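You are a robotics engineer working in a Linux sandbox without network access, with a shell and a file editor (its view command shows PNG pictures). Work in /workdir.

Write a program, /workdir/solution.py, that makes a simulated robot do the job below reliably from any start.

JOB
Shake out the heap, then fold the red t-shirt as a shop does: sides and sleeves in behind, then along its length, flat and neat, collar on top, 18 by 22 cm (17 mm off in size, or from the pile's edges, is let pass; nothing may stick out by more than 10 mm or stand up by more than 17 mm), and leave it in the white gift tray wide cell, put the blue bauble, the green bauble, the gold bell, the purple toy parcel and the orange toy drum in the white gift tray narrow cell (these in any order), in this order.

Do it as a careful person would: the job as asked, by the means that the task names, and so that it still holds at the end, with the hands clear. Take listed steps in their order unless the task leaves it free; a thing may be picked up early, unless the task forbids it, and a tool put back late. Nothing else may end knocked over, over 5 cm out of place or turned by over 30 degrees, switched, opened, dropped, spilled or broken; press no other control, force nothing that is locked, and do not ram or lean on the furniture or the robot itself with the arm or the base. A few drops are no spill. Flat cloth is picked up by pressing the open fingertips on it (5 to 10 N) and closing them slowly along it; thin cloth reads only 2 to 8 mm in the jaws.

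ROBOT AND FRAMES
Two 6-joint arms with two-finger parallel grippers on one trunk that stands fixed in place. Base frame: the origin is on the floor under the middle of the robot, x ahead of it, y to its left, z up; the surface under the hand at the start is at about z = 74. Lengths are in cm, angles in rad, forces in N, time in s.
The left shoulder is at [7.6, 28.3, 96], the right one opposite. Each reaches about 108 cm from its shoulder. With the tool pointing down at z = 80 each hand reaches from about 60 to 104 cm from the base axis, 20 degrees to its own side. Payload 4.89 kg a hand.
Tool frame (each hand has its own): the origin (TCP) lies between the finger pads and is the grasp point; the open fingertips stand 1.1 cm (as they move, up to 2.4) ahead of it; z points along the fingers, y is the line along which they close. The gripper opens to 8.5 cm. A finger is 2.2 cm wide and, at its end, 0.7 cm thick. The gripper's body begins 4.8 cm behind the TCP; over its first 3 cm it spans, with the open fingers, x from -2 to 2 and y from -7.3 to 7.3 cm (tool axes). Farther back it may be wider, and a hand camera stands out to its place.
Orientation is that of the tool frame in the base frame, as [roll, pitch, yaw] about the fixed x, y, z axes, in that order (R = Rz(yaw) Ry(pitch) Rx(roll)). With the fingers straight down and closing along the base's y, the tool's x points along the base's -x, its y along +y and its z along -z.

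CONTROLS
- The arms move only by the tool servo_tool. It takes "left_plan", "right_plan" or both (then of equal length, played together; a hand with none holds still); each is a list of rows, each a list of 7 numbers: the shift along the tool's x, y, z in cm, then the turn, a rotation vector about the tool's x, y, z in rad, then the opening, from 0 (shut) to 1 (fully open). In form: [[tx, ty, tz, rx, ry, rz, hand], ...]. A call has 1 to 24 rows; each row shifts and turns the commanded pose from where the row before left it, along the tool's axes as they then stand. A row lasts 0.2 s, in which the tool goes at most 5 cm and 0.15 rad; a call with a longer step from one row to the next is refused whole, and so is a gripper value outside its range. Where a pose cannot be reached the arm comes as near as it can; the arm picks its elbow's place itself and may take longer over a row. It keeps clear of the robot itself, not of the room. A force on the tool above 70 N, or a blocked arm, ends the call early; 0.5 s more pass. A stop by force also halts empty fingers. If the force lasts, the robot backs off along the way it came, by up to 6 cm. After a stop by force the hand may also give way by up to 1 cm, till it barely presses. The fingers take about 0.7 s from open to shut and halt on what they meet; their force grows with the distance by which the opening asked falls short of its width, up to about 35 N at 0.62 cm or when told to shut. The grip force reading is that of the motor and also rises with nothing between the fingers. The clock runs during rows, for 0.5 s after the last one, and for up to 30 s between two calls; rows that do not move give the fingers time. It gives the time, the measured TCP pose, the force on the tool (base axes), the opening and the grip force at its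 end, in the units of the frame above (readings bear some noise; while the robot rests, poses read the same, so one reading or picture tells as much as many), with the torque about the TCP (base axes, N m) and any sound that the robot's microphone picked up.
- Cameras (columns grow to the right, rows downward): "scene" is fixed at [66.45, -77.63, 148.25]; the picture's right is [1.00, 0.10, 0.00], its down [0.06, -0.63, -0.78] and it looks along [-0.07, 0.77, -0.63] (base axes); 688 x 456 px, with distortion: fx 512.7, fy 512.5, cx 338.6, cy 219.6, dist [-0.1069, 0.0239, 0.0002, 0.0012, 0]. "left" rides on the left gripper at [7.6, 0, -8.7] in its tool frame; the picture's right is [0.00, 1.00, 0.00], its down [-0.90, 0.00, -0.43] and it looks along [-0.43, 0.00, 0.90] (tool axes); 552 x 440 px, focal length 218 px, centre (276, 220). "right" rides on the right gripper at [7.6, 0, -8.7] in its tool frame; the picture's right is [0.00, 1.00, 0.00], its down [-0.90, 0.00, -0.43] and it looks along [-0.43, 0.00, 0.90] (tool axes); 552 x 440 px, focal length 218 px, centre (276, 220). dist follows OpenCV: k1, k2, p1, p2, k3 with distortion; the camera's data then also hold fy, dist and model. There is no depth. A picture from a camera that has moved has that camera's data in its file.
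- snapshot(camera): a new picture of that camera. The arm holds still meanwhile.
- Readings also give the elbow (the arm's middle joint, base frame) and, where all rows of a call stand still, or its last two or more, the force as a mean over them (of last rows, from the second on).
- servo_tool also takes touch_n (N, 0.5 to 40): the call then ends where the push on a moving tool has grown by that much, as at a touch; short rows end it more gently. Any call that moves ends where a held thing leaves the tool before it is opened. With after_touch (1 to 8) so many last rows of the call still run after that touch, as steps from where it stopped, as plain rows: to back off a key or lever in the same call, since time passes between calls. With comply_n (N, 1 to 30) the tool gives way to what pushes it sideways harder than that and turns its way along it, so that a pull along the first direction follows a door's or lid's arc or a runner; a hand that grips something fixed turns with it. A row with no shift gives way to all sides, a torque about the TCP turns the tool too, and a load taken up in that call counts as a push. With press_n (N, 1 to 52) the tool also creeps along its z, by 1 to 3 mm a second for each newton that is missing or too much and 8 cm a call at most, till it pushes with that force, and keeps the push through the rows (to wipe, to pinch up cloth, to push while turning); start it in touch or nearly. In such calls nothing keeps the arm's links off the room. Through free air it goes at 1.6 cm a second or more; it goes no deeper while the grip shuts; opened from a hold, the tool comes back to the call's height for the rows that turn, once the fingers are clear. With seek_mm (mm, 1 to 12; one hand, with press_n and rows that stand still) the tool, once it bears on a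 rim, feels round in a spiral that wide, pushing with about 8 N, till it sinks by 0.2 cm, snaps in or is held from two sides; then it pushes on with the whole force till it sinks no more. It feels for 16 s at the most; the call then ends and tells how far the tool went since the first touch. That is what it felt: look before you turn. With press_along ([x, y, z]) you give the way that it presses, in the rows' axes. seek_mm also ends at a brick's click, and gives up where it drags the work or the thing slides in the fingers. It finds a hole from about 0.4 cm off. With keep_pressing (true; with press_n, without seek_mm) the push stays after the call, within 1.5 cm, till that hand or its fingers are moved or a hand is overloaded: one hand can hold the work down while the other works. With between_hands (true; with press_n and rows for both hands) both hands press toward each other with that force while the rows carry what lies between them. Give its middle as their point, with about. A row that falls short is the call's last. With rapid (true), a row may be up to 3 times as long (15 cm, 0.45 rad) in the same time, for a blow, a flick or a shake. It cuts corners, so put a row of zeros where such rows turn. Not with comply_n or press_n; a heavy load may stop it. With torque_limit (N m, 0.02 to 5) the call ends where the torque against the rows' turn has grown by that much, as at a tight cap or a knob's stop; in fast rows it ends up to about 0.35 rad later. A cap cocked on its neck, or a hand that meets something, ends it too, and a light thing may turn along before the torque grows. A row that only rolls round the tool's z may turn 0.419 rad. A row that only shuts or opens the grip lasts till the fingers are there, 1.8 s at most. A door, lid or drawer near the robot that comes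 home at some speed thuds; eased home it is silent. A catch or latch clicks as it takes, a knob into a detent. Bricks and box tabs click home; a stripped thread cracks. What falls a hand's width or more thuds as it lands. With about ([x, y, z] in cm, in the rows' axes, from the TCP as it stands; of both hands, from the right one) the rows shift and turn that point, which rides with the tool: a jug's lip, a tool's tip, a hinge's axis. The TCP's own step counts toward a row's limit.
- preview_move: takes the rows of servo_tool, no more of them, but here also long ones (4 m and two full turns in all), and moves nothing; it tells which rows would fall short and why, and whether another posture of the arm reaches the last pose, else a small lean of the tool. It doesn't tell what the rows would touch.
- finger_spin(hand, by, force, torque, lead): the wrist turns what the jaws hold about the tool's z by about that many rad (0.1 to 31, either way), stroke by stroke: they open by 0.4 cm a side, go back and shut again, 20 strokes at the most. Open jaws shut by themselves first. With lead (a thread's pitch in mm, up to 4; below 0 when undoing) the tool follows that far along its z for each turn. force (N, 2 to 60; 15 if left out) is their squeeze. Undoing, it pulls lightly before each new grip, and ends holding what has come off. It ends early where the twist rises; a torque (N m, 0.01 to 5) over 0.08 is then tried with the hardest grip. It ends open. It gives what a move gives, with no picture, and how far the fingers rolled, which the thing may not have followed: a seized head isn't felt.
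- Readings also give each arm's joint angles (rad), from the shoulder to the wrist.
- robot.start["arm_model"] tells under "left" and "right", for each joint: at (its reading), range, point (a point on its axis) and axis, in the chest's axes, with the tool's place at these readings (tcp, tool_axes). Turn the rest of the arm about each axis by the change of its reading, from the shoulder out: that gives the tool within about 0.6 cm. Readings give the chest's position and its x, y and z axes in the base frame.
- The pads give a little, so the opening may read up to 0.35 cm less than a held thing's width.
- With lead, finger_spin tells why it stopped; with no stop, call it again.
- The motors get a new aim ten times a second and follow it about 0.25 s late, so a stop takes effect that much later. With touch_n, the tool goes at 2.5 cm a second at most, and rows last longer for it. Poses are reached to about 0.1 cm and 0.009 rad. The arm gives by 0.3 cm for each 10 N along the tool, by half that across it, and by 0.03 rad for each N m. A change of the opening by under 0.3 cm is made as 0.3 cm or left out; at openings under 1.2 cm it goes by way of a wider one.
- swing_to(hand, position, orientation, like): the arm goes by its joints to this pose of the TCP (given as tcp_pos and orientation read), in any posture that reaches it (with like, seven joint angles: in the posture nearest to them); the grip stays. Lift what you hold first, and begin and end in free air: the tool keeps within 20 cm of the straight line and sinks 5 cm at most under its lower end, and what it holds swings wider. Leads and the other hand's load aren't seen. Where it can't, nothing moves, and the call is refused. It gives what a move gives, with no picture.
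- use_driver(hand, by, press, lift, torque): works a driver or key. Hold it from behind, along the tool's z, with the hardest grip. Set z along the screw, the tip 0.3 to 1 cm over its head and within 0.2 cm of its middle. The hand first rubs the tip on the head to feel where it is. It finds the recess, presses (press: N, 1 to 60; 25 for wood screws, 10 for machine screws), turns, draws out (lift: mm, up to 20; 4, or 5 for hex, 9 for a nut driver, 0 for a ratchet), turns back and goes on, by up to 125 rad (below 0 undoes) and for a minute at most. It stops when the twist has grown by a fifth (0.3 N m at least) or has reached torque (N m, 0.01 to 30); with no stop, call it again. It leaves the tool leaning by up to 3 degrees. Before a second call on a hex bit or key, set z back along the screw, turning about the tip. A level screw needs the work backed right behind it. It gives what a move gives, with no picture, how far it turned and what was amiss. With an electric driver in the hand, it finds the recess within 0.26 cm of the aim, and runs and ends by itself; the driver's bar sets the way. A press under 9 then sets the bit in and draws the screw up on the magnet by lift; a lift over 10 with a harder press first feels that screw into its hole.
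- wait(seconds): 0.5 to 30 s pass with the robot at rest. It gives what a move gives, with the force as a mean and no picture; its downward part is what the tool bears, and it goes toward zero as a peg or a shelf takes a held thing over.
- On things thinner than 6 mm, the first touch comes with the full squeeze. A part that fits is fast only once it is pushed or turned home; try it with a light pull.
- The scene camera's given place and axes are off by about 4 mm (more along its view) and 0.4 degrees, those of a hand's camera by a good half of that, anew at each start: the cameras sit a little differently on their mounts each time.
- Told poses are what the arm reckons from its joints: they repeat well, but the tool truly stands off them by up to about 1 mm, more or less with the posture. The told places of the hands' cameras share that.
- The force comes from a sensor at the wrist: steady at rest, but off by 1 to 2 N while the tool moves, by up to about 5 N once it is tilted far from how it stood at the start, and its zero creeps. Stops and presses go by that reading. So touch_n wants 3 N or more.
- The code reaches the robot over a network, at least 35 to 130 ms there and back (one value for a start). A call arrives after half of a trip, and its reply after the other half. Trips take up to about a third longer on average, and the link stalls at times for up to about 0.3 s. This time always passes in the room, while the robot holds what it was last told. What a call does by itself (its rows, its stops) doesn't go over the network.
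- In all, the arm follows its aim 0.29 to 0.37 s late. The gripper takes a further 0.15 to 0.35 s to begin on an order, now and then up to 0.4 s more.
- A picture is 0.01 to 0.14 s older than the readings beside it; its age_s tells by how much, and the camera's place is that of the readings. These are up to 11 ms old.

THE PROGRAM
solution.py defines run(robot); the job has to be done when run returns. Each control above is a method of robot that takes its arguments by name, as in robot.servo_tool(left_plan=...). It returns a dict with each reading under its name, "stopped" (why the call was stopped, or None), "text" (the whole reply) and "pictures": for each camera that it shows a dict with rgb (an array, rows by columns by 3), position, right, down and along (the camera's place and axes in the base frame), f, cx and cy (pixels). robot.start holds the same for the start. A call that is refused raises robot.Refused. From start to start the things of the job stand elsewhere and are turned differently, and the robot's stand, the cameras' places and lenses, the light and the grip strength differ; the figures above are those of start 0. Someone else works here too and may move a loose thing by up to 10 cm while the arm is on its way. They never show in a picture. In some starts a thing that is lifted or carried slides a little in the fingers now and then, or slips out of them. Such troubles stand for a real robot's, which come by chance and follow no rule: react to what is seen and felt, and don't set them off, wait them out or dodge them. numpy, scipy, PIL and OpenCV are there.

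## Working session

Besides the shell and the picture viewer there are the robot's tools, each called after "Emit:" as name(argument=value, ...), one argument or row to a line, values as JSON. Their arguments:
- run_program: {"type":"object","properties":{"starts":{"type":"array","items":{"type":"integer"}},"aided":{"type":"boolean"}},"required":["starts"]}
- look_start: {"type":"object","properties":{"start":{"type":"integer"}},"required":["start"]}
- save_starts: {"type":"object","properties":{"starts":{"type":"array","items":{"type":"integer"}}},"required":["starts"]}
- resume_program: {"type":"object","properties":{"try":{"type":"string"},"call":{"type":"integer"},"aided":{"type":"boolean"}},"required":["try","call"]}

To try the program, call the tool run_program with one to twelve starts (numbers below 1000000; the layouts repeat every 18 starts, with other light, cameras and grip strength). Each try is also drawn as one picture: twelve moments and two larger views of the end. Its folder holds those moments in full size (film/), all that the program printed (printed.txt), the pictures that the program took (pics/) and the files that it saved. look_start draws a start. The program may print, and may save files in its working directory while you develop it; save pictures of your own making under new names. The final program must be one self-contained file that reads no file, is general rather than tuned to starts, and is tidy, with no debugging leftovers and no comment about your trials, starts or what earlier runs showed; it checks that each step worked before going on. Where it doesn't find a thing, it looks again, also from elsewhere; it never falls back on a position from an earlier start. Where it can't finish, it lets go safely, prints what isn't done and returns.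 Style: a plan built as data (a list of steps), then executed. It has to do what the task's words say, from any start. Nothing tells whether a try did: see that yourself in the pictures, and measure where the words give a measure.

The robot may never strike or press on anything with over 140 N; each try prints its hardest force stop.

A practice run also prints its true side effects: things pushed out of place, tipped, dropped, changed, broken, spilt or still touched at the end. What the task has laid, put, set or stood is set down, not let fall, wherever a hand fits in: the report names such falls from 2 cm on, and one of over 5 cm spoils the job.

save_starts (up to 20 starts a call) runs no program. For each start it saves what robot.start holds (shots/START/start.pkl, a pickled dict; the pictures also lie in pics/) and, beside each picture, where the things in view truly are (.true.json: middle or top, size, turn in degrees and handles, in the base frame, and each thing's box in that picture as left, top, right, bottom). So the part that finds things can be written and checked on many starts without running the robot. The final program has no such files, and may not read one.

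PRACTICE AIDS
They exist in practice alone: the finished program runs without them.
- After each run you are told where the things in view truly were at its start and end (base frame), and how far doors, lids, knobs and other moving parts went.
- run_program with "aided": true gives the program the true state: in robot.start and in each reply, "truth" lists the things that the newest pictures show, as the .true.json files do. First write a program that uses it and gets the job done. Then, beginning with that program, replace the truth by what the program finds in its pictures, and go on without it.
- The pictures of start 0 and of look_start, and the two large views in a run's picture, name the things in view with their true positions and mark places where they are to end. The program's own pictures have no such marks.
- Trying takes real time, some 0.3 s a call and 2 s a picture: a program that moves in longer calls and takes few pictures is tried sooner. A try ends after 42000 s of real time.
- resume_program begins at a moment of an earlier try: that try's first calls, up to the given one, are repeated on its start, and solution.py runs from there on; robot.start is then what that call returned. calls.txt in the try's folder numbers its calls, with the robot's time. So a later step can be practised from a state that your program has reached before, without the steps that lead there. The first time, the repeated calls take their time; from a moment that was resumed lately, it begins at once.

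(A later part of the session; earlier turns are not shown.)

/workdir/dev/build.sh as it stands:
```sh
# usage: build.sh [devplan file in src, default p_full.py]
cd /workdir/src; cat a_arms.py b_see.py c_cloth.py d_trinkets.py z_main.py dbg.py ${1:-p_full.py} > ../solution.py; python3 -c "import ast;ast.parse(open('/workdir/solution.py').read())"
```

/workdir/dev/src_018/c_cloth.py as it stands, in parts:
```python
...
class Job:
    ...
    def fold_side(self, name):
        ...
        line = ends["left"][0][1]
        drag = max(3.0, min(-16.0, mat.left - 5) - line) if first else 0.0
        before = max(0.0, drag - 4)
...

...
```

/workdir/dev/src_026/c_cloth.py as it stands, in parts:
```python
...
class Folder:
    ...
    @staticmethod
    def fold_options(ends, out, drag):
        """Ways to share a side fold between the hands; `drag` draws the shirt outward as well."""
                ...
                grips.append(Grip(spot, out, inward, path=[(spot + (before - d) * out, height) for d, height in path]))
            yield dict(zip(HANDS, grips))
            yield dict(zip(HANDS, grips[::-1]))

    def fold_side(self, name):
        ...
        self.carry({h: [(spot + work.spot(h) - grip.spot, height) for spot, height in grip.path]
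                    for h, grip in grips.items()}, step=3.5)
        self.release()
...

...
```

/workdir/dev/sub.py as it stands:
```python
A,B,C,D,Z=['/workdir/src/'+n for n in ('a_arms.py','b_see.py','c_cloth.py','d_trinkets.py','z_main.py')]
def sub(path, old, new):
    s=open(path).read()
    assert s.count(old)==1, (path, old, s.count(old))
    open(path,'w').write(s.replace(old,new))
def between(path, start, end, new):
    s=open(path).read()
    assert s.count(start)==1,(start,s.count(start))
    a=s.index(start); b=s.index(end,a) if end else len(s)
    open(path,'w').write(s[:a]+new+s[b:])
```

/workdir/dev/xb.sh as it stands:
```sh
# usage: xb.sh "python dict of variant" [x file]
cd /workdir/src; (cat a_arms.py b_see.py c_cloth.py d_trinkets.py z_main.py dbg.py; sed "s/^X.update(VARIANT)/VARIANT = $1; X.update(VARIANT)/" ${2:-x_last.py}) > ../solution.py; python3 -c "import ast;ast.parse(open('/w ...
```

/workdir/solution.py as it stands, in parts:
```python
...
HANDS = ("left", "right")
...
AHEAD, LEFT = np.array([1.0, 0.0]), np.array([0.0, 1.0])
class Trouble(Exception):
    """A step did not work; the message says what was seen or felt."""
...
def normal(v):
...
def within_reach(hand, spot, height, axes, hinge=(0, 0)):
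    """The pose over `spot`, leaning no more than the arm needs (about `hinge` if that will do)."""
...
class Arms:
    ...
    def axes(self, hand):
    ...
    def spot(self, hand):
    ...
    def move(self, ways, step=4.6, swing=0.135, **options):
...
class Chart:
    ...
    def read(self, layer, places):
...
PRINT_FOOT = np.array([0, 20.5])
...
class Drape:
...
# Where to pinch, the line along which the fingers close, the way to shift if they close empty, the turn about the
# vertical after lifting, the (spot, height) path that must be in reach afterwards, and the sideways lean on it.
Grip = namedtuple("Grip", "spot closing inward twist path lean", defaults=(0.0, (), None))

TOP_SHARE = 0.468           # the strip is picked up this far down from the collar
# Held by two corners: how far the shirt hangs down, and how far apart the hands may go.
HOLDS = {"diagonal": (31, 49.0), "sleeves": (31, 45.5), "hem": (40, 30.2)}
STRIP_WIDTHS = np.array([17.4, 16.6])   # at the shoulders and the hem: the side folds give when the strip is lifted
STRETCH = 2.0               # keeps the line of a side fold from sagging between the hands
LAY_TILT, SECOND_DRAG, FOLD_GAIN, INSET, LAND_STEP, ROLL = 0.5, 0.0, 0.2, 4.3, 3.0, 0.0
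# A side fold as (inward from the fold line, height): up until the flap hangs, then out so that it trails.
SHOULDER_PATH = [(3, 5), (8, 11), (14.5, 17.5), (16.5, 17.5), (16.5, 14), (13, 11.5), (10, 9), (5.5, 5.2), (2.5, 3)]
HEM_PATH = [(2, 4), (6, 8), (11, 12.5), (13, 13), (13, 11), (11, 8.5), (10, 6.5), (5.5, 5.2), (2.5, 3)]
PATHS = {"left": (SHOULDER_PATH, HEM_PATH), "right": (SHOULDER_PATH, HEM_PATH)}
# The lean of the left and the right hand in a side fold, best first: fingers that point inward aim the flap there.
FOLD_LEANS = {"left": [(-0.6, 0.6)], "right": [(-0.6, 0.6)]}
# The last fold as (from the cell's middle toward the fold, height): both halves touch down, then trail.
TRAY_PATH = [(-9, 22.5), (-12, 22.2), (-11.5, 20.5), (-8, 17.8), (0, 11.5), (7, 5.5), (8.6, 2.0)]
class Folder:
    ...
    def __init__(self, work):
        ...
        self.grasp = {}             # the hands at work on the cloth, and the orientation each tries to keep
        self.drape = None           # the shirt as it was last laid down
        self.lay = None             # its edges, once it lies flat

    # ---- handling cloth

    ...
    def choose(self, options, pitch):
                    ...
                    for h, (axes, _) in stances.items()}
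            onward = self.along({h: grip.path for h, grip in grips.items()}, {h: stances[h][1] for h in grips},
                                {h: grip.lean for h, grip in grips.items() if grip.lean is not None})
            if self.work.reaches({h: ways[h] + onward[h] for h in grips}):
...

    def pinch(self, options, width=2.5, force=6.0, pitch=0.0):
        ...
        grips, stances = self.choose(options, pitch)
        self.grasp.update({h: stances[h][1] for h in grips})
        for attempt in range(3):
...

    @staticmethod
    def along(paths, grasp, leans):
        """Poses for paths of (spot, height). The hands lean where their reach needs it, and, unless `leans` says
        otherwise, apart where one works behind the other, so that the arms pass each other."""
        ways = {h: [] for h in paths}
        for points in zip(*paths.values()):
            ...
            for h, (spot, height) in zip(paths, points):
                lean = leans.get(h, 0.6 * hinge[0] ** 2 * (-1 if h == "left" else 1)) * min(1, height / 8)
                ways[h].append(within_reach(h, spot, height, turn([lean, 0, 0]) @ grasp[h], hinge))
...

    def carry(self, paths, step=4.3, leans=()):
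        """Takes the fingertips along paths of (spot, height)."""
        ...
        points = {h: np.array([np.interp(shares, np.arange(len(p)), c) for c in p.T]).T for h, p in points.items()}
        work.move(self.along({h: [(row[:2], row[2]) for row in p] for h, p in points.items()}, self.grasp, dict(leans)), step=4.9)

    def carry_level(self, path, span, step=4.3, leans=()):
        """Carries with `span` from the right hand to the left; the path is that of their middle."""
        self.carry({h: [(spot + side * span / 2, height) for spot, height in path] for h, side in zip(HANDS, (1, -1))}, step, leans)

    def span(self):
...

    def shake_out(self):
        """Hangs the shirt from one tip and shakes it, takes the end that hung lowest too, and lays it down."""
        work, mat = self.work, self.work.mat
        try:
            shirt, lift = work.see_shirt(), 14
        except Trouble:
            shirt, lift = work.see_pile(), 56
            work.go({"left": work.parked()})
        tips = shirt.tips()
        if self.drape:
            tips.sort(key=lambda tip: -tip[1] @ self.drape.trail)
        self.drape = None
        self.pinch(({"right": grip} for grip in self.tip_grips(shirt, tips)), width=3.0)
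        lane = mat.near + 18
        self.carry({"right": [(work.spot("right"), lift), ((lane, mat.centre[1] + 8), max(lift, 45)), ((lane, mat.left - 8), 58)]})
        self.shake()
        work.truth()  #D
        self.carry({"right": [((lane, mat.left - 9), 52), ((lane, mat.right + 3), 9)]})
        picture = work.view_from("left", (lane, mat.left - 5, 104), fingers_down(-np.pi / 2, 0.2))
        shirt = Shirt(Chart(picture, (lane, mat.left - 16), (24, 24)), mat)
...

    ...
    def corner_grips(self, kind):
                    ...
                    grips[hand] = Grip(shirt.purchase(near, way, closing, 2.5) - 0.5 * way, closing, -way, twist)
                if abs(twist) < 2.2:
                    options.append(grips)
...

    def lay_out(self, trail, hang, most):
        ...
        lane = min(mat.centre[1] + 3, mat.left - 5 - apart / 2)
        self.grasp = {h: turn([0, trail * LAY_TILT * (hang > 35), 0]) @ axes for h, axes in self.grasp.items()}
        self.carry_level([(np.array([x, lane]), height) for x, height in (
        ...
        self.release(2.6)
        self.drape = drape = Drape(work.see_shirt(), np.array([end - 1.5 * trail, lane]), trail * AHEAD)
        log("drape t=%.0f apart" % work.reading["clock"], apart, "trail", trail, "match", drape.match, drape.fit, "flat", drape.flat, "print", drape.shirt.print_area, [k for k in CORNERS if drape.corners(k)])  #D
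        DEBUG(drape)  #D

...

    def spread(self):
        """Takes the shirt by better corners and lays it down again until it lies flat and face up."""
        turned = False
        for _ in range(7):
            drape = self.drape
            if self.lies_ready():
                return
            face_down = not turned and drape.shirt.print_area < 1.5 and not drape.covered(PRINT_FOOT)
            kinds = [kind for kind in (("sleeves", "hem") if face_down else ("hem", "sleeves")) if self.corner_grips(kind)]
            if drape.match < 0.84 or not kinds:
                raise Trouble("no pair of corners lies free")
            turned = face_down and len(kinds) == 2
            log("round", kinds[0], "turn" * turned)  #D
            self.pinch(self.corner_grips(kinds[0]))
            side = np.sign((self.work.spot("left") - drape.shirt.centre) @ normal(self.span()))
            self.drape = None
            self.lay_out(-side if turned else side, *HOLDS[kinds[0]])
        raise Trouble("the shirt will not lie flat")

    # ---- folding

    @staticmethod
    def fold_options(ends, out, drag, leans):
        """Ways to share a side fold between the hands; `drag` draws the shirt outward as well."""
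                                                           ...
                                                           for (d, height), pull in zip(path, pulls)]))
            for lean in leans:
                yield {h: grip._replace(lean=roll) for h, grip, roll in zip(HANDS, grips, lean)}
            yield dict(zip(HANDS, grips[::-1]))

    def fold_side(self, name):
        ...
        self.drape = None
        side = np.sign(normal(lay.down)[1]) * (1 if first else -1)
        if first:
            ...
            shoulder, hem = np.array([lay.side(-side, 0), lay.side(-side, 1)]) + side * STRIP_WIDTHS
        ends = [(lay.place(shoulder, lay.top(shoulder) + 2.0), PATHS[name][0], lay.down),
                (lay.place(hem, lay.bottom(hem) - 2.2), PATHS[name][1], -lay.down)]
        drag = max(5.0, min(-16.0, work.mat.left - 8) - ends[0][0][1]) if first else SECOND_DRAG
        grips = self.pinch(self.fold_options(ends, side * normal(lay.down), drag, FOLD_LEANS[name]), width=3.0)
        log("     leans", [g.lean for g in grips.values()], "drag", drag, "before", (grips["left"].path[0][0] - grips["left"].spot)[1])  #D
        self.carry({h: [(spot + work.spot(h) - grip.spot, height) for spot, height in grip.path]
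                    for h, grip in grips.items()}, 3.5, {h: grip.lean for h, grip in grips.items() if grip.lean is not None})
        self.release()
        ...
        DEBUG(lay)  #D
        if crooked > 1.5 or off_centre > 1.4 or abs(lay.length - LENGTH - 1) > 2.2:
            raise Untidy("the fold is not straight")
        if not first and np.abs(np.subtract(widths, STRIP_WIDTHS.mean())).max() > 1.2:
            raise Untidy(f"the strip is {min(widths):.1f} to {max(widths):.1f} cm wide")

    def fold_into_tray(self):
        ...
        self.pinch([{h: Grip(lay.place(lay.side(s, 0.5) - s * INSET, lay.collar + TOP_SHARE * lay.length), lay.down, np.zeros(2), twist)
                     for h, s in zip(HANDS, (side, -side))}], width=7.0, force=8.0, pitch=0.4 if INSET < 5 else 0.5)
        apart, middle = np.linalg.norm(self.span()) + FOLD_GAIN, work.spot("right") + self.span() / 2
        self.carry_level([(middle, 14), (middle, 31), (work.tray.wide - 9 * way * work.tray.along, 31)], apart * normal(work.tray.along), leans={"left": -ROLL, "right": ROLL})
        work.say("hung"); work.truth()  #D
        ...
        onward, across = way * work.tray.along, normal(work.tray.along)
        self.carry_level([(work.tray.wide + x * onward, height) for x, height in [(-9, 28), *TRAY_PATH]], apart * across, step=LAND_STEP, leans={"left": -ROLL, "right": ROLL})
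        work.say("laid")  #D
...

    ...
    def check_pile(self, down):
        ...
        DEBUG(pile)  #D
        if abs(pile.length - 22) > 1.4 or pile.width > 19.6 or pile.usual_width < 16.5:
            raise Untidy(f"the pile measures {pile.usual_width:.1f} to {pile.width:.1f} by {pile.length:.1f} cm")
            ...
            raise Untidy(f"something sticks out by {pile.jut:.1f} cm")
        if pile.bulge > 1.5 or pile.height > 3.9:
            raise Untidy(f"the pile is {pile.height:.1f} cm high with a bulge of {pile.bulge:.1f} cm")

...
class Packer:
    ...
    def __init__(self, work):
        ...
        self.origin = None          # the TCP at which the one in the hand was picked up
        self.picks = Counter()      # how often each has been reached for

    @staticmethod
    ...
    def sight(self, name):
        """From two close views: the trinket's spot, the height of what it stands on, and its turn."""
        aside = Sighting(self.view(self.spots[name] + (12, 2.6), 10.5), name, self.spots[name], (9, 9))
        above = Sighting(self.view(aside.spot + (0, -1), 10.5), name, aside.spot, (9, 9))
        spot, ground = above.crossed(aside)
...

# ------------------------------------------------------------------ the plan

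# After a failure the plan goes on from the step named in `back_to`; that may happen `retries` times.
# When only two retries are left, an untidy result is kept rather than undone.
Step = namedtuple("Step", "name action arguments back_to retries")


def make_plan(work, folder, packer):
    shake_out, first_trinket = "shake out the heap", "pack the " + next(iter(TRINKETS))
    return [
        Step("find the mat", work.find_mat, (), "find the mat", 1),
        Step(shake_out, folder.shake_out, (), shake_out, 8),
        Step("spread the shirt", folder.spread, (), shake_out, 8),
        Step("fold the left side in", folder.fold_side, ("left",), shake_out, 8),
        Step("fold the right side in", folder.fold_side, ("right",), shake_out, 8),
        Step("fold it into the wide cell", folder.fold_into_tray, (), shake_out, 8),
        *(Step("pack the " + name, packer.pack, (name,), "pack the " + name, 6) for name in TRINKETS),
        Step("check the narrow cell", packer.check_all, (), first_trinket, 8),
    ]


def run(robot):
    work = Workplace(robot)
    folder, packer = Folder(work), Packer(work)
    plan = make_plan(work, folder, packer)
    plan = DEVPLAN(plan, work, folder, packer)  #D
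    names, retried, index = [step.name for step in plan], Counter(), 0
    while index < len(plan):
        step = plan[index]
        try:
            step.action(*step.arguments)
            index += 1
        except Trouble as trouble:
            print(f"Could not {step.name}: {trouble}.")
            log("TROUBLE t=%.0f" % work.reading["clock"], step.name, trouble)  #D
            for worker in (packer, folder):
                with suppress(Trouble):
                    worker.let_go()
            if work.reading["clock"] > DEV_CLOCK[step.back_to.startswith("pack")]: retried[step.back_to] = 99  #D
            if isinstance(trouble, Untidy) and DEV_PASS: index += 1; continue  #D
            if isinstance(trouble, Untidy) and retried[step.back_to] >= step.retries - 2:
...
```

```bash
cd /workdir && cat > dev/hem.py <<'E'
import sys,glob,numpy as np
rows=[]
for d in sorted(sum([glob.glob('/workdir/runs/'+g) for g in sys.argv[1:]],[])):
    x={};last=None
    for l in open(d+'/log.txt'):
        if l.startswith('X '): x=eval(l[l.index('{'):])
        if 'TRUE' in l: last=l
        if l.startswith('fold') and 'right' in l: L=float(l.split(' len ')[1].split()[0])
        if l.startswith('pile') and last:
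            oc=np.array(eval(last.split('TRUE')[1].split('neck')[0])); nk=np.array(eval(last.split('neck')[1].split('top')[0]))
            ax=np.array(eval(l.split('axis')[1])); j=eval(l.split('juts')[1].split('star')[0])
            hem=-(oc[:2,:2]-nk[:2])@ax
            nrm=np.array([-ax[1],ax[0]])
            rows.append((x.get('ROLL',0),round(ax[0]),*hem,j[2],float(l.split(' len ')[1].split()[0]),L,abs((oc[0,:2]-oc[1,:2])@nrm),abs((oc[2,:2]-oc[3,:2])@nrm),x.get('INSET',0),x.get('TOP_SHARE',0)))
rows=np.array(sorted(rows)); np.set_printoptions(precision=2,suppress=True,linewidth=150)
print('roll dir hemA hemB jut len strip hemgap pitgap inset');print(rows)
E
python3 dev/hem.py '042_*' '041_*'
```

```text
Traceback (most recent call last):
  File "/workdir/dev/hem.py", line 11, in <module>
    ax=np.array(eval(l.split('axis')[1])); j=eval(l.split('juts')[1].split('star')[0])
                                                  ~~~~~~~~~~~~~~~^^^
IndexError: list index out of range
```

```bash
cd /workdir && python3 dev/hem.py '042_*'
```

```text
roll dir hemA hemB jut len strip hemgap pitgap inset
[[  0.    -1.    -4.67 -11.1    0.9   22.8   43.98   0.28   6.27   5.3    0.  ]
 [  0.    -1.    -0.89  -1.86   0.7   22.1   44.14   9.48   3.6    3.2    0.  ]
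 [  0.    -1.    -0.4   -0.11   0.89  21.9   43.94   9.7    8.99   5.3    0.  ]
 [  0.    -1.     0.11   0.87   1.06  21.66  43.59   8.58   4.3    5.3    0.  ]
 [  0.    -1.     1.6   -1.     0.9   21.7   42.88  10.7    2.8    3.2    0.  ]
 [  0.    -1.     2.     2.     0.43  21.9   43.14   9.6    7.8    4.3    0.  ]
 [  0.    -1.     2.08  -1.83   0.89  21.5   42.36  10.53   2.13   5.3    0.  ]
 [  0.    -1.     2.12   1.08   0.8   21.6   42.8   11.     6.61   4.3    0.  ]
 [  0.     1.    -0.15   2.15   1.66  21.6   42.89  10.26  11.58   4.3    0.  ]
 [  0.     1.     0.73   0.72   1.05  21.77  43.53   6.11   7.99   3.2    0.  ]
 [  0.     1.     1.7   -1.31   0.66  21.8   42.99   7.77   8.42   5.3    0.  ]
 [  0.     1.     1.9    1.12   0.3   21.9   42.91  10.46   3.89   3.2    0.  ]
 [  0.     1.     2.71   2.71   0.51  21.9   41.95   9.81   7.03   4.3    0.  ]
 [  0.     1.     2.71   2.45   0.6   22.2   43.08   8.7   10.18   4.3    0.  ]
 [  0.     1.     2.78   2.34   0.26  22.    43.21   3.49   4.78   4.3    0.  ]
 [  0.     1.     3.28   2.     0.8   22.1   43.28  11.23   6.95   5.3    0.  ]
 [  0.     1.     3.95  -0.54   0.8   22.4   41.96   9.46   9.3    3.2    0.  ]
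 [  0.35  -1.    -2.92  -1.1    1.22  22.2   43.61   0.65   6.33   3.2    0.  ]
 [  0.35  -1.    -1.32  -3.04   0.8   20.7   43.59   0.45   7.6    3.2    0.  ]
 [  0.35  -1.    -0.62  -1.5    0.76  20.2   43.11   1.87  11.13   4.3    0.  ]
 [  0.35  -1.    -0.25   0.55   1.1   21.7   43.18   6.68   1.53   4.3    0.  ]
 [  0.35  -1.     0.26  -0.65   0.5   21.1   43.12   1.95   3.58   4.3    0.  ]
 [  0.35  -1.     0.26  -0.05   0.72  21.7   43.46   3.92  10.07   5.3    0.  ]
 [  0.35  -1.     0.92  -0.37   0.79  21.3   43.82   4.18   9.75   3.2    0.  ]
 [  0.35  -1.     1.67  -0.08   0.6   21.3   42.24   9.5    9.61   4.3    0.  ]
 [  0.35  -1.     1.95  -1.64   1.01  21.9   42.84   5.87   4.38   3.2    0.  ]
 [  0.35  -1.     2.09  -3.23   1.49  22.2   43.07   3.94   8.02   4.3    0.  ]
 [  0.35  -1.     2.24   1.73   0.62  21.7   43.53   9.85  11.58   5.3    0.  ]
 [  0.35  -1.     2.3    1.5    1.4   21.5   42.66   8.     9.1    5.3    0.  ]
 [  0.35   1.     1.86   0.11   0.7   21.6   42.83   1.65   8.75   5.3    0.  ]
 [  0.35   1.     2.2    2.4    0.36  21.6   43.13   1.7   10.4    3.2    0.  ]
 [  0.35   1.     3.48   2.25   0.9   22.3   43.25   1.46  13.12   4.3    0.  ]]
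```

```bash
cd /workdir && rm -rf dev/src_042 && cp -r src dev/src_042 && cat > /tmp/e.py <<'E'
import sys; sys.path.insert(0,'/workdir/dev')
from sub import *
between(C,'TOP_SHARE = 0.468','# The last fold as','''# Held by two corners: how far the shirt hangs down, and how far apart the hands may go.
HOLDS = {"diagonal": (31, 49.0), "sleeves": (31, 45.5), "hem": (40, 30.2)}
STRIP_WIDTHS = np.array([18.4, 18.1])   # between the fold lines, at the shoulders and at the hem
STRETCH = 2.0               # keeps the line of a side fold from sagging between the hands
TOP_SHARE = 0.462           # the strip is picked up this far down from the collar,
INSET = 4.8                 # and this far in from its edges
SPLAY = 0.35                # the hands lean apart, so that the side folds stay shut while the strip hangs
# A side fold as (inward from the fold line, height): up until the flap hangs, then out so that it trails.
SHOULDER_PATH = [(3, 5), (8, 11), (14.5, 17.5), (16.5, 17.5), (16.5, 14), (13, 11.5), (10, 9), (5.5, 5.2), (2.5, 3)]
HEM_PATH = [(2, 4), (6, 8), (11, 12.5), (13, 13), (13, 11), (11, 8.5), (10, 6.5), (5.5, 5.2), (2.5, 3)]
''')
sub(C,'''        self.drape = None           # the shirt as it was last laid down
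''','''        self.drape = None           # the shirt as it was last laid down
        self.trail = np.zeros(2)    # the direction in which its loose end lay then
''')
between(C,'    def shake_out(self):','        self.pinch(({"right": grip} for grip in self.tip_grips(shirt, tips))','''    def shake_out(self):
        """Shakes the shirt out until it lies with a single crease and both sleeves free."""
        for _ in range(4):
            self.hang_by_tips()
            if self.drape.match > 0.9 and self.corner_grips("sleeves"):
                return
        raise Trouble("its sleeves do not come free")

    def hang_by_tips(self):
        """Hangs the shirt from one tip and shakes it, takes the end that hung lowest too, and lays it down."""
        work, mat = self.work, self.work.mat
        try:
            shirt, lift, tips = work.see_shirt(), 14, []
        except Trouble:
            shirt, lift = work.see_pile(), 56
            tips = [(shirt.centre + 8 * self.trail, self.trail)]
            work.go({"left": work.parked()})
        tips += sorted(shirt.tips(), key=lambda tip: -tip[1] @ self.trail)
''')
sub(C,'''                if abs(twist) < 2.2:''','''                if abs(twist) < 2.2 and np.linalg.norm(grips["left"].spot - grips["right"].spot) > 18:''')
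sub(C,'trail * LAY_TILT * (hang > 35)','trail * 0.5 * (hang > 35)')
sub(C,'''        self.drape = drape = Drape(work.see_shirt(), np.array([end - 1.5 * trail, lane]), trail * AHEAD)
''','''        self.trail = trail * AHEAD
        self.drape = Drape(work.see_shirt(), np.array([end - 1.5 * trail, lane]), self.trail)
        drape = self.drape  #D
''')
between(C,'    def spread(self):','    # ---- folding','''    def spread(self):
        """Lays the shirt down by its sleeves, turning it over if need be, and then by its hem, until it lies ready."""
        hold, turned = "diagonal", False
        for _ in range(7):
            drape, hem_free = self.drape, bool(self.corner_grips("hem"))
            face_down = not turned and drape.shirt.print_area < 1.5 and not drape.covered(PRINT_FOOT)
            smooth = hold != "hem" and drape.match > (0.86 if hold == "sleeves" else 0.945)
            hold, turned = "hem" if hem_free and smooth and not face_down else "sleeves", face_down and hem_free
            if drape.match < 0.84 or not self.corner_grips(hold):
                raise Trouble("no pair of corners lies free")
            log("round", hold, "turn" * turned)  #D
            self.pinch(self.corner_grips(hold))
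            side = np.sign((self.work.spot("left") - drape.shirt.centre) @ normal(self.span()))
            self.lay_out(-side if turned else side, *HOLDS[hold])
            if self.lies_ready():
                return
        raise Trouble("the shirt will not lie flat")

''')
sub(C,'def fold_options(ends, out, drag, leans):','def fold_options(ends, out, drag):')
sub(C,'''            for lean in leans:
                yield {h: grip._replace(lean=roll) for h, grip, roll in zip(HANDS, grips, lean)}
            yield dict(zip(HANDS, grips[::-1]))
''','''            yield dict(zip(HANDS, grips))
            yield dict(zip(HANDS, grips[::-1]))
''')
sub(C,'''        self.drape = None
        side = np.sign(normal(lay.down)[1]) * (1''','''        side = np.sign(normal(lay.down)[1]) * (1''')
sub(C,'PATHS[name][0]','SHOULDER_PATH'); sub(C,'PATHS[name][1]','HEM_PATH')
sub(C,'if first else SECOND_DRAG','if first else 0.0'); sub(C,', drag, FOLD_LEANS[name])',', drag)')
sub(C,'''"     leans", [g.lean for g in grips.values()], "drag"''','''"     drag"''')
sub(C,'''for h, grip in grips.items()}, 3.5, {h: grip.lean for h, grip in grips.items() if grip.lean is not None})''','''for h, grip in grips.items()}, step=3.5)''')
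sub(C,'''# vertical after lifting, the (spot, height) path that must be in reach afterwards, and the sideways lean on it.
Grip = namedtuple("Grip", "spot closing inward twist path lean", defaults=(0.0, (), None))''','''# vertical after lifting, and the (spot, height) path that must be in reach afterwards.
Grip = namedtuple("Grip", "spot closing inward twist path", defaults=(0.0, ()))''')
sub(C,'''{h: stances[h][1] for h in grips},
                                {h: grip.lean for h, grip in grips.items() if grip.lean is not None})''','''{h: stances[h][1] for h in grips})''')
between(C,'    def along(paths, grasp, leans):','        ways = {h: [] for h in paths}','''    def along(paths, grasp, splay=0.0):
        """Poses for paths of (spot, height). The hands lean where their reach needs it. They lean apart by `splay`,
        and by more where one works behind the other, so that the arms pass each other."""
''')
sub(C,'''lean = leans.get(h, 0.6 * hinge[0] ** 2 * (-1 if h == "left" else 1)) * min(1, height / 8)''','''lean = max(splay, 0.6 * hinge[0] ** 2) * (-1 if h == "left" else 1) * min(1, height / 8)''')
sub(C,'def carry(self, paths, step=4.3, leans=()):','def carry(self, paths, step=4.3, splay=0.0):')
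sub(C,'self.grasp, dict(leans)), step=4.9)','self.grasp, splay), step=4.9)')
sub(C,'def carry_level(self, path, span, step=4.3, leans=()):','def carry_level(self, path, span, splay=0.0):')
sub(C,'zip(HANDS, (1, -1))}, step, leans)','zip(HANDS, (1, -1))},\n                   splay=splay)')
sub(C,'pitch=0.4 if INSET < 5 else 0.5','pitch=0.45')
sub(C,'+ FOLD_GAIN','+ 0.3')
sub(C,'''apart * normal(work.tray.along), leans={"left": -ROLL, "right": ROLL})''','''
                         apart * normal(work.tray.along), SPLAY)''')
sub(C,'31)], \n','31)],\n')
sub(C,''', step=LAND_STEP, leans={"left": -ROLL, "right": ROLL})''',', SPLAY)')
sub(C,'crooked > 1.5 or off_centre > 1.4','crooked > 1.8 or off_centre > 1.7')
sub(C,'STRIP_WIDTHS.mean())).max() > 1.2','18)).max() > 1.7')
sub(C,'''        self.lay = None             # its edges, once it lies flat
''','''        self.lay = None             # its edges, once it lies flat
        self.piles = 0              # how often it has been folded into the tray
''')
sub(C,'''        if abs(pile.length - 22) > 1.4 or''','''        self.piles += 1
        if abs(pile.length - 22) > 1.5 or''')
sub(C,'''        if pile.bulge > 1.5 or pile.height > 3.9:''','''        if pile.bulge > 1.55 or pile.height > 3.55 + 0.4 * self.piles:''')

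sub(D,'''        self.picks = Counter()      # how often each has been reached for
''','''        self.looks = Counter()      # how often each has been looked at closely,
        self.picks = Counter()      # and how often reached for
''')
sub(D,'''        aside = Sighting(self.view(self.spots[name] + (12, 2.6), 10.5), name, self.spots[name], (9, 9))
''','''        shift = ((12, 2.6), (9, 8), (11, -2))[self.looks[name] % 3]
        self.looks[name] += 1
        aside = Sighting(self.view(self.spots[name] + shift, 10.5), name, self.spots[name], (9, 9))
''')
open(Z,'w').write('''

# ------------------------------------------------------------------ the plan

# After a failure the plan goes on from the step named in `back_to`; that may happen `retries` times. When only
# two retries are left, an untidy result is kept rather than undone. Nothing follows a `vital` step that has failed.
Step = namedtuple("Step", "name action arguments back_to retries vital", defaults=(True,))


def make_plan(work, folder, packer):
    shake_out, look_round = "shake out the heap", "find the trinkets"
    return [
        Step("find the mat", work.find_mat, (), "find the mat", 1),
        Step(shake_out, folder.shake_out, (), shake_out, 6),
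        Step("spread the shirt", folder.spread, (), shake_out, 6),
        Step("fold the left side in", folder.fold_side, ("left",), shake_out, 6),
        Step("fold the right side in", folder.fold_side, ("right",), shake_out, 6),
        Step("fold it into the wide cell", folder.fold_into_tray, (), shake_out, 6),
        Step(look_round, packer.look_round, (TRINKETS,), look_round, 1, vital=False),
        *(Step("pack the " + name, packer.pack, (name,), "pack the " + name, 5, vital=False) for name in TRINKETS),
        Step("see all five in the narrow cell", packer.check_all, (), look_round, 4),
    ]


def run(robot):
    work = Workplace(robot)
    folder, packer = Folder(work), Packer(work)
    plan = make_plan(work, folder, packer)
    plan = DEVPLAN(plan, work, folder, packer)  #D
    names, done, retried, index = [step.name for step in plan], set(), Counter(), 0
    while index < len(plan):
        step, index = plan[index], index + 1
        try:
            step.action(*step.arguments)
            done.add(step.name)
        except (Trouble, robot.Refused, ValueError, IndexError, cv2.error) as trouble:
            print(f"Could not {step.name}: {trouble}.")
            log("TROUBLE t=%.0f" % work.reading["clock"], step.name, trouble)  #D
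            if not isinstance(trouble, Trouble): import traceback; log(traceback.format_exc())  #D
            done.discard(step.name)
            for worker in (packer, folder):
                with suppress(Trouble):
                    worker.let_go()
            untidy = isinstance(trouble, Untidy)
            if work.reading["clock"] > DEV_CLOCK[not step.back_to.startswith("shake")]: retried[step.back_to] = 99  #D
            if untidy and DEV_PASS: continue  #D
            if retried[step.back_to] < step.retries - 2 * untidy:
                retried[step.back_to] += 1
                index = names.index(step.back_to)
                done -= set(names[index:])
            elif step.vital and not untidy:
                break
    with suppress(Trouble):
        work.move({h: [work.raised(h), within_reach(h, work.spot(h), 25, work.axes(h))] for h in HANDS})
    undone = [name for name in names if name not in done]
    print(f"Not done: {', '.join(undone)}." if undone else "All steps are done.")
    log("END t=%.0f" % work.reading["clock"], undone)  #D
''')
E
python3 /tmp/e.py && bash dev/build.sh && python3 -m pyflakes solution.py 2>&1 | head; grep -h "^look" runs/041_start3/log.txt | cut -c1-230; grep -h "^look" runs/041_start8/log.txt | cut -c1-230
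```

```text
python3.13: No module named pyflakes
look t=281 (4, -10) tray [66.4, 20.1, -0.0] 0.6899999976158142 {'blue': [46.3, 10.0], 'gold': [46.7, 15.7], 'green': [46.7, 4.0]}
look t=284 (-6, 5) tray [66.4, 20.1, -0.0] 0.6899999976158142 {'blue': [46.3, 10.0], 'gold': [46.7, 15.7], 'green': [46.7, 4.0], 'orange': [45.3, 27.9], 'purple': [45.4, 22.1]}
look t=311 (4, -10) tray [66.5, 20.1, 0.0] 0.8199999928474426 {'blue': [46.4, 10.0], 'gold': [46.6, 15.7], 'green': [46.7, 4.0], 'purple': [77.1, 8.5]}
look t=316 (4, -10) tray [66.6, 20.1, -0.0] 0.7799999713897705 {'blue': [46.4, 10.0], 'gold': [46.8, 15.6], 'green': [46.7, 4.0], 'purple': [77.2, 8.5]}
look t=318 (-6, 5) tray [66.6, 20.1, -0.0] 0.7799999713897705 {'blue': [46.4, 10.0], 'gold': [46.8, 15.6], 'green': [46.7, 4.0], 'orange': [45.3, 27.9], 'purple': [77.2, 8.5]}
look t=343 (4, -10) tray [66.5, 20.1, 0.0] 0.8199999928474426 {'blue': [46.4, 10.0], 'gold': [46.6, 15.7], 'green': [46.7, 4.0], 'orange': [57.2, 8.3], 'purple': [77.2, 8.5]}
look t=368 (4, -10) tray [66.6, 20.15, 0.0] 0.8100000023841858 {'blue': [46.4, 10.0], 'gold': [67.1, 8.3], 'green': [46.7, 4.0], 'orange': [57.2, 8.3], 'purple': [77.2, 8.4]}
look t=395 (4, -10) tray [66.5, 20.15, 0.0] 0.8399999737739563 {'blue': [72.2, 8.0], 'gold': [67.1, 8.3], 'green': [47.2, 4.0], 'orange': [57.2, 8.3], 'purple': [77.5, 8.5]}
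look t=420 (4, -10) tray [66.6, 20.15, 0.0] 0.8500000238418579 {'blue': [72.2, 8.0], 'gold': [67.6, 8.3], 'green': [62.6, 8.0], 'orange': [57.2, 8.3], 'purple': [77.5, 8.5]}
look t=425 (4, -10) tray [66.5, 20.15, 0.0] 0.8199999928474426 {'blue': [72.2, 8.0], 'gold': [67.6, 8.3], 'green': [62.5, 8.0], 'orange': [57.2, 8.3], 'purple': [77.5, 8.5]}
look t=210 (4, -10) tray [56.0, 20.1, -0.0] 0.7799999713897705 {'green': [36.1, 14.0]}
look t=213 (-6, 5) tray [56.0, 20.1, -0.0] 0.7799999713897705 {'blue': [35.8, 19.8], 'gold': [35.9, 25.5], 'green': [36.1, 14.0], 'purple': [35.1, 31.0]}
look t=239 (4, -10) tray [55.9, 20.1, -0.0] 0.7699999809265137 {'green': [36.1, 14.0], 'purple': [66.6, 8.4]}
look t=244 (4, -10) tray [56.0, 20.09, -0.0] 0.800000011920929 {'green': [36.1, 13.9], 'purple': [66.6, 8.4]}
look t=247 (-6, 5) tray [56.0, 20.09, -0.0] 0.800000011920929 {'blue': [35.8, 19.8], 'gold': [35.9, 25.5], 'green': [36.1, 13.9], 'purple': [66.6, 8.4]}
look t=249 (-6, 17) tray [56.0, 20.09, -0.0] 0.800000011920929 {'blue': [35.8, 19.8], 'gold': [35.9, 25.5], 'green': [36.1, 13.9], 'orange': [34.5, 37.7], 'purple': [66.6, 8.4]}
look t=274 (4, -10) tray [55.9, 20.09, -0.0] 0.7900000214576721 {'green': [36.1, 14.0], 'orange': [46.0, 8.0], 'purple': [66.6, 8.5]}
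look t=278 (4, -10) tray [56.0, 20.09, -0.0] 0.7699999809265137 {'green': [36.2, 13.9], 'orange': [46.0, 8.1], 'purple': [66.6, 8.4]}
look t=280 (-6, 5) tray [56.0, 20.09, -0.0] 0.7699999809265137 {'blue': [35.8, 19.8], 'gold': [36.0, 25.5], 'green': [36.2, 13.9], 'orange': [46.0, 8.1], 'purple': [66.6, 8.4]}
look t=304 (4, -10) tray [55.9, 20.09, -0.0] 0.800000011920929 {'gold': [56.2, 8.3], 'green': [36.1, 13.9], 'orange': [46.0, 8.0], 'purple': [66.7, 8.4]}
look t=309 (4, -10) tray [56.0, 20.04, 0.0] 0.7900000214576721 {'gold': [56.2, 8.3], 'green': [36.2, 13.9], 'orange': [46.0, 8.0], 'purple': [66.6, 8.4]}
look t=311 (-6, 5) tray [56.0, 20.04, 0.0] 0.7900000214576721 {'blue': [35.8, 19.8], 'gold': [56.2, 8.3], 'green': [36.2, 13.9], 'orange': [46.0, 8.0], 'purple': [66.6, 8.4]}
look t=336 (4, -10) tray [55.9, 20.04, -0.0] 0.7599999904632568 {'blue': [61.0, 7.9], 'gold': [56.2, 8.3], 'green': [36.2, 13.9], 'orange': [46.0, 8.1], 'purple': [66.6, 8.4]}
look t=362 (4, -10) tray [56.0, 20.04, -0.0] 0.8299999833106995 {'blue': [61.0, 7.9], 'gold': [56.2, 8.3], 'green': [50.9, 7.9], 'orange': [45.9, 8.0], 'purple': [66.7, 8.4]}
look t=366 (4, -10) tray [55.9, 20.04, -0.0] 0.7400000095367432 {'blue': [61.1, 7.9], 'gold': [56.2, 8.3], 'green': [50.9, 7.9], 'orange': [46.0, 8.0], 'purple': [66.7, 8.4]}
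```

```bash
cd /workdir && for r in $(ls runs | cut -c1-3 | sort -u); do n=$(ls -d runs/${r}_* | wc -l); f=$(ls -d runs/${r}_* | head -1); echo "$r n=$n $(grep -oh 't=[0-9]*/[0-9]*' $f/log.txt 2>/dev/null | tail -1)"; done | paste - - - - 
cat > src/x_cycles.py <<'E'
DEV_CLOCK, DEV_PASS = (620, 1200), True
PRINTS = {0: [66.45, -77.63, 148.25], 1: [2.86, -110.99, 156.15], 2: [76.55, 59.65, 170.06], 3: [89.07, -55.92, 166.11], 4: [20.03, -75.02, 150.97], 5: [55.11, -82.34, 142.94], 6: [24.76, -79.05, 150.33], 7: [-4.88, -95.22, 168.35], 8: [81.52, 57.56, 174.39], 9: [13.43, 50.12, 171.25], 10: [31.3, -68.12, 152.17], 11: [4.78, -81.32, 149.97], 12: [91.65, -69.34, 151.74], 13: [95.89, 64.79, 149.96], 14: [6.87, 47.88, 166.15], 15: [33.39, -92.15, 149.72], 16: [27.61, -115.3, 166.12], 17: [25.2, 74.5, 139.44]}
X = {}
X.update(VARIANT)
def settings(k, cycle):
    i = X["starts"].index(k)
    values = {n: np.array(v) if n == "STRIP_WIDTHS" else v for n, v in X["sets"][(i + X.get("shift", 1) * cycle) % len(X["sets"])].items()}
    globals().update(values)
    log("X", k, cycle, {n: np.round(v, 3).tolist() for n, v in values.items()})
def DEVPLAN(plan, work, folder, packer):
    here = np.array(work.robot.start["pictures"]["scene"]["position"])
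    k = min(PRINTS, key=lambda k: np.linalg.norm(here - PRINTS[k]))
    steps = plan[:1]
    for cycle in range(X.get("cycles", 1)):
        steps += [Step("set%d" % cycle, settings, (k, cycle), "", 0)]
        steps += [s._replace(name=s.name + str(cycle), back_to=s.back_to + str(cycle)) for s in plan[1:6]]
    return steps
E
bash dev/xb.sh "dict(starts=[0,1,2,4,5,8,9,11,13,14,15,17], cycles=2, shift=1, sets=[dict(SPLAY=s, STRIP_WIDTHS=(w, w-0.3), INSET=i) for i in (4.3, 5.3) for s, w in ((0.2, 18.0), (0.28, 18.4), (0.36, 18.7))])" x_cycles.py && tail -18 solution.py | cut -c1-250 && python3 -c "
import solution as s
print(s.X)"
```

```text
002 n=1 	003 n=4 	004 n=3 	005 n=1 
006 n=1 	007 n=1 	008 n=8 	009 n=1 
010 n=1 	011 n=1 	012 n=1 	013 n=1 
014 n=1 	015 n=1 	016 n=1 	017 n=1 
018 n=12 t=222/3203	019 n=1 t=196/1260	020 n=1 t=205/194	021 n=1 t=208/259
022 n=1 t=236/360	023 n=1 	024 n=8 t=133/114	025 n=6 t=166/135
026 n=12 t=501/3534	027 n=12 t=321/2098	028 n=1 	029 n=1 
030 n=1 t=229/1796	031 n=1 t=251/813	032 n=1 t=161/119	033 n=1 t=155/1159
034 n=1 t=139/84	035 n=1 t=138/110	036 n=1 t=148/80	037 n=1 t=135/980
038 n=1 t=146/288	039 n=1 t=139/148	040 n=1 t=139/75	041 n=12 t=335/2788
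042 n=12 t=947/12507			
    cv2.imwrite("dbg_%02d.png" % _N[0], im[30:-30, 40:-40])
DEV_CLOCK, DEV_PASS = (620, 1200), True
PRINTS = {0: [66.45, -77.63, 148.25], 1: [2.86, -110.99, 156.15], 2: [76.55, 59.65, 170.06], 3: [89.07, -55.92, 166.11], 4: [20.03, -75.02, 150.97], 5: [55.11, -82.34, 142.94], 6: [24.76, -79.05, 150.33], 7: [-4.88, -95.22, 168.35], 8: [81.52, 57.56,
X = {}
VARIANT = dict(starts=[0,1,2,4,5,8,9,11,13,14,15,17], cycles=2, shift=1, sets=[dict(SPLAY=s, STRIP_WIDTHS=(w, w-0.3), INSET=i) for i in (4.3, 5.3) for s, w in ((0.2, 18.0), (0.28, 18.4), (0.36, 18.7))]); X.update(VARIANT)
def settings(k, cycle):
    i = X["starts"].index(k)
    values = {n: np.array(v) if n == "STRIP_WIDTHS" else v for n, v in X["sets"][(i + X.get("shift", 1) * cycle) % len(X["sets"])].items()}
    globals().update(values)
    log("X", k, cycle, {n: np.round(v, 3).tolist() for n, v in values.items()})
def DEVPLAN(plan, work, folder, packer):
    here = np.array(work.robot.start["pictures"]["scene"]["position"])
    k = min(PRINTS, key=lambda k: np.linalg.norm(here - PRINTS[k]))
    steps = plan[:1]
    for cycle in range(X.get("cycles", 1)):
        steps += [Step("set%d" % cycle, settings, (k, cycle), "", 0)]
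        steps += [s._replace(name=s.name + str(cycle), back_to=s.back_to + str(cycle)) for s in plan[1:6]]
    return steps
{'starts': [0, 1, 2, 4, 5, 8, 9, 11, 13, 14, 15, 17], 'cycles': 2, 'shift': 1, 'sets': [{'SPLAY': 0.2, 'STRIP_WIDTHS': (18.0, 17.7), 'INSET': 4.3}, {'SPLAY': 0.28, 'STRIP_WIDTHS': (18.4, 18.099999999999998), 'INSET': 4.3}, {'SPLAY': 0.36, 'STRIP_WIDTHS': (18.7, 18.4), 'INSET': 4.3}, {'SPLAY': 0.2, 'STRIP_WIDTHS': (18.0, 17.7), 'INSET': 5.3}, {'SPLAY': 0.28, 'STRIP_WIDTHS': (18.4, 18.099999999999998), 'INSET': 5.3}, {'SPLAY': 0.36, 'STRIP_WIDTHS': (18.7, 18.4), 'INSET': 5.3}]}
```

```bash
cd /workdir && cat > dev/lint.py <<'E'
import symtable,builtins,sys,ast,re
src=open('/workdir/solution.py').read()
top=symtable.symtable(src,'s','exec')
defined={s.get_name() for s in top.get_symbols() if s.is_assigned() or s.is_imported()}|set(dir(builtins))
used=set()
def walk(t):
    for s in t.get_symbols():
        if s.is_referenced() and (s.is_global() or t is top):
            used.add(s.get_name())
            if s.get_name() not in defined: print('UNDEFINED',s.get_name(),'in',t.get_name())
        if t.get_type()=='function' and s.is_local() and not s.is_referenced() and not s.is_parameter() and s.get_name()!='_' and not any(s.get_name() in c.get_identifiers() for c in t.get_children()): print('unused local',s.get_name(),'in',t.get_name())
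    for c in t.get_children(): walk(c)
walk(top)
print('unused globals',sorted(defined-set(dir(builtins))-used-{'run'}))
tree=ast.parse(src)
stored={n.attr for n in ast.walk(tree) if isinstance(n,ast.Attribute) and isinstance(n.ctx,ast.Store)}|{n.name for c in ast.walk(tree) if isinstance(c,ast.ClassDef) for n in c.body if isinstance(n,ast.FunctionDef)}
loaded={n.attr for n in ast.walk(tree) if isinstance(n,ast.Attribute) and isinstance(n.ctx,ast.Load)}
print('unused attrs',sorted(stored-loaded-{'__init__'}))
print('unknown attrs',sorted({n.attr for n in ast.walk(tree) if isinstance(n,ast.Attribute) and isinstance(n.value,ast.Name) and n.value.id in('self','work','lay','drape','pile','shirt','tray','mat','chart','folder','packer') and not n.attr.isupper()}-stored))
print('long lines',[i+1 for i,l in enumerate(src.split('\n')) if len(l)>120 and not l.endswith('#D')].__len__())
E
python3 dev/lint.py; sed -n '/def fold_options/,/def pat/p' src/c_cloth.py | grep -v '#D$'
```

```text
unused local margin in purchase
UNDEFINED self in top
UNDEFINED u in top
unused local points in relief
unused local ways in choose
unused local onward in choose
unused local axes in choose
unused local stances in pinch
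unused local shares in carry
unused local side in carry_level
unused local path in let_go
unused local middle in lay_out
unused local twist in fold_into_tray
unused local reach in closing_line
unused globals []
unused attrs ['rnd', 'sure']
unknown attrs []
long lines 22
    def fold_options(ends, out, drag):
        """Ways to share a side fold between the hands; `drag` draws the shirt outward as well."""
        for before in sorted({max(0.0, drag - 4), drag if drag > 4 else 0.0}):
            grips = []
            for spot, path, inward in sorted(ends, key=lambda end: end[0][0]):
                path = [(0, 2.0), *path, (0, 1.6), (before - drag, 1.0)]
                pulls = np.interp(range(len(path)), (0, 2, len(path) - 4, len(path) - 1), (0, STRETCH / 2, STRETCH / 2, 0))
                grips.append(Grip(spot, out, inward, path=[(spot + (before - d) * out - pull * inward, height)
                                                           for (d, height), pull in zip(path, pulls)]))
            yield dict(zip(HANDS, grips))
            yield dict(zip(HANDS, grips[::-1]))

    def fold_side(self, name):
        """Lifts the shirt along one fold line and lays it back so that the side and sleeve trail under it."""
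        work, lay, first = self.work, self.lay, name == "left"
        side = np.sign(normal(lay.down)[1]) * (1 if first else -1)
        if first:
            shoulder, hem = np.array([lay.neck, (lay.side(1, 1) + lay.side(-1, 1)) / 2]) + side * (STRIP_WIDTHS / 2 + 0.3)
        else:
            shoulder, hem = np.array([lay.side(-side, 0), lay.side(-side, 1)]) + side * STRIP_WIDTHS
        ends = [(lay.place(shoulder, lay.top(shoulder) + 2.0), SHOULDER_PATH, lay.down),
                (lay.place(hem, lay.bottom(hem) - 2.2), HEM_PATH, -lay.down)]
        drag = max(5.0, min(-16.0, work.mat.left - 8) - ends[0][0][1]) if first else 0.0
        grips = self.pinch(self.fold_options(ends, side * normal(lay.down), drag), width=3.0)
        self.carry({h: [(spot + work.spot(h) - grip.spot, height) for spot, height in grip.path]
                    for h, grip in grips.items()}, step=3.5)
        self.release()
        self.lay = lay = Lay(work.see_shirt(), lay.down)
        edge, widths = lay.edge(side, 0.09, 0.96), [lay.width(share) for share in (0.1, 0.3, 0.5, 0.7, 0.9)]
        crooked = np.ptp(edge - np.polyval(np.polyfit(range(len(edge)), edge, 1), range(len(edge))))
        off_centre = abs(side * (lay.side(side, 0.3) - lay.neck) - STRIP_WIDTHS[0] / 2)
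        if crooked > 1.8 or off_centre > 1.7 or abs(lay.length - LENGTH - 1) > 2.2:
            raise Untidy("the fold is not straight")
        if not first and np.abs(np.subtract(widths, 18)).max() > 1.7:
            raise Untidy(f"the strip is {min(widths):.1f} to {max(widths):.1f} cm wide")

    def fold_into_tray(self):
        """Picks the strip up at half its length and draws it into the wide cell, the hem half underneath."""
        work, lay = self.work, self.lay
        work.find_tray()
        way, side = np.sign(lay.down[0]), np.sign(normal(lay.down)[1])
        twist = bearing(work.tray.along) - bearing(way * lay.down)
        self.pinch([{h: Grip(lay.place(lay.side(s, 0.5) - s * INSET, lay.collar + TOP_SHARE * lay.length), lay.down, np.zeros(2), twist)
                     for h, s in zip(HANDS, (side, -side))}], width=7.0, force=8.0, pitch=0.45)
        apart, middle = np.linalg.norm(self.span()) + 0.3, work.spot("right") + self.span() / 2
        self.carry_level([(middle, 14), (middle, 31), (work.tray.wide - 9 * way * work.tray.along, 31)],
                         apart * normal(work.tray.along), SPLAY)
        try:
            moved = Tray(work.picture("left"), work.tray.centre)
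            if np.linalg.norm(moved.wide - work.tray.wide) > 1.2:
                work.tray = moved
        except Trouble:
            print("The cloth hides the tray; going by the look just before.")
        onward, across = way * work.tray.along, normal(work.tray.along)
        self.carry_level([(work.tray.wide + x * onward, height) for x, height in [(-9, 28), *TRAY_PATH]], apart * across, SPLAY)
        self.release()
        self.pat([work.tray.wide + 9.5 * onward + y * across for y in (-6.5, 0, 6.5)])
        self.check_pile(onward)

    def pat(self, spots):
```

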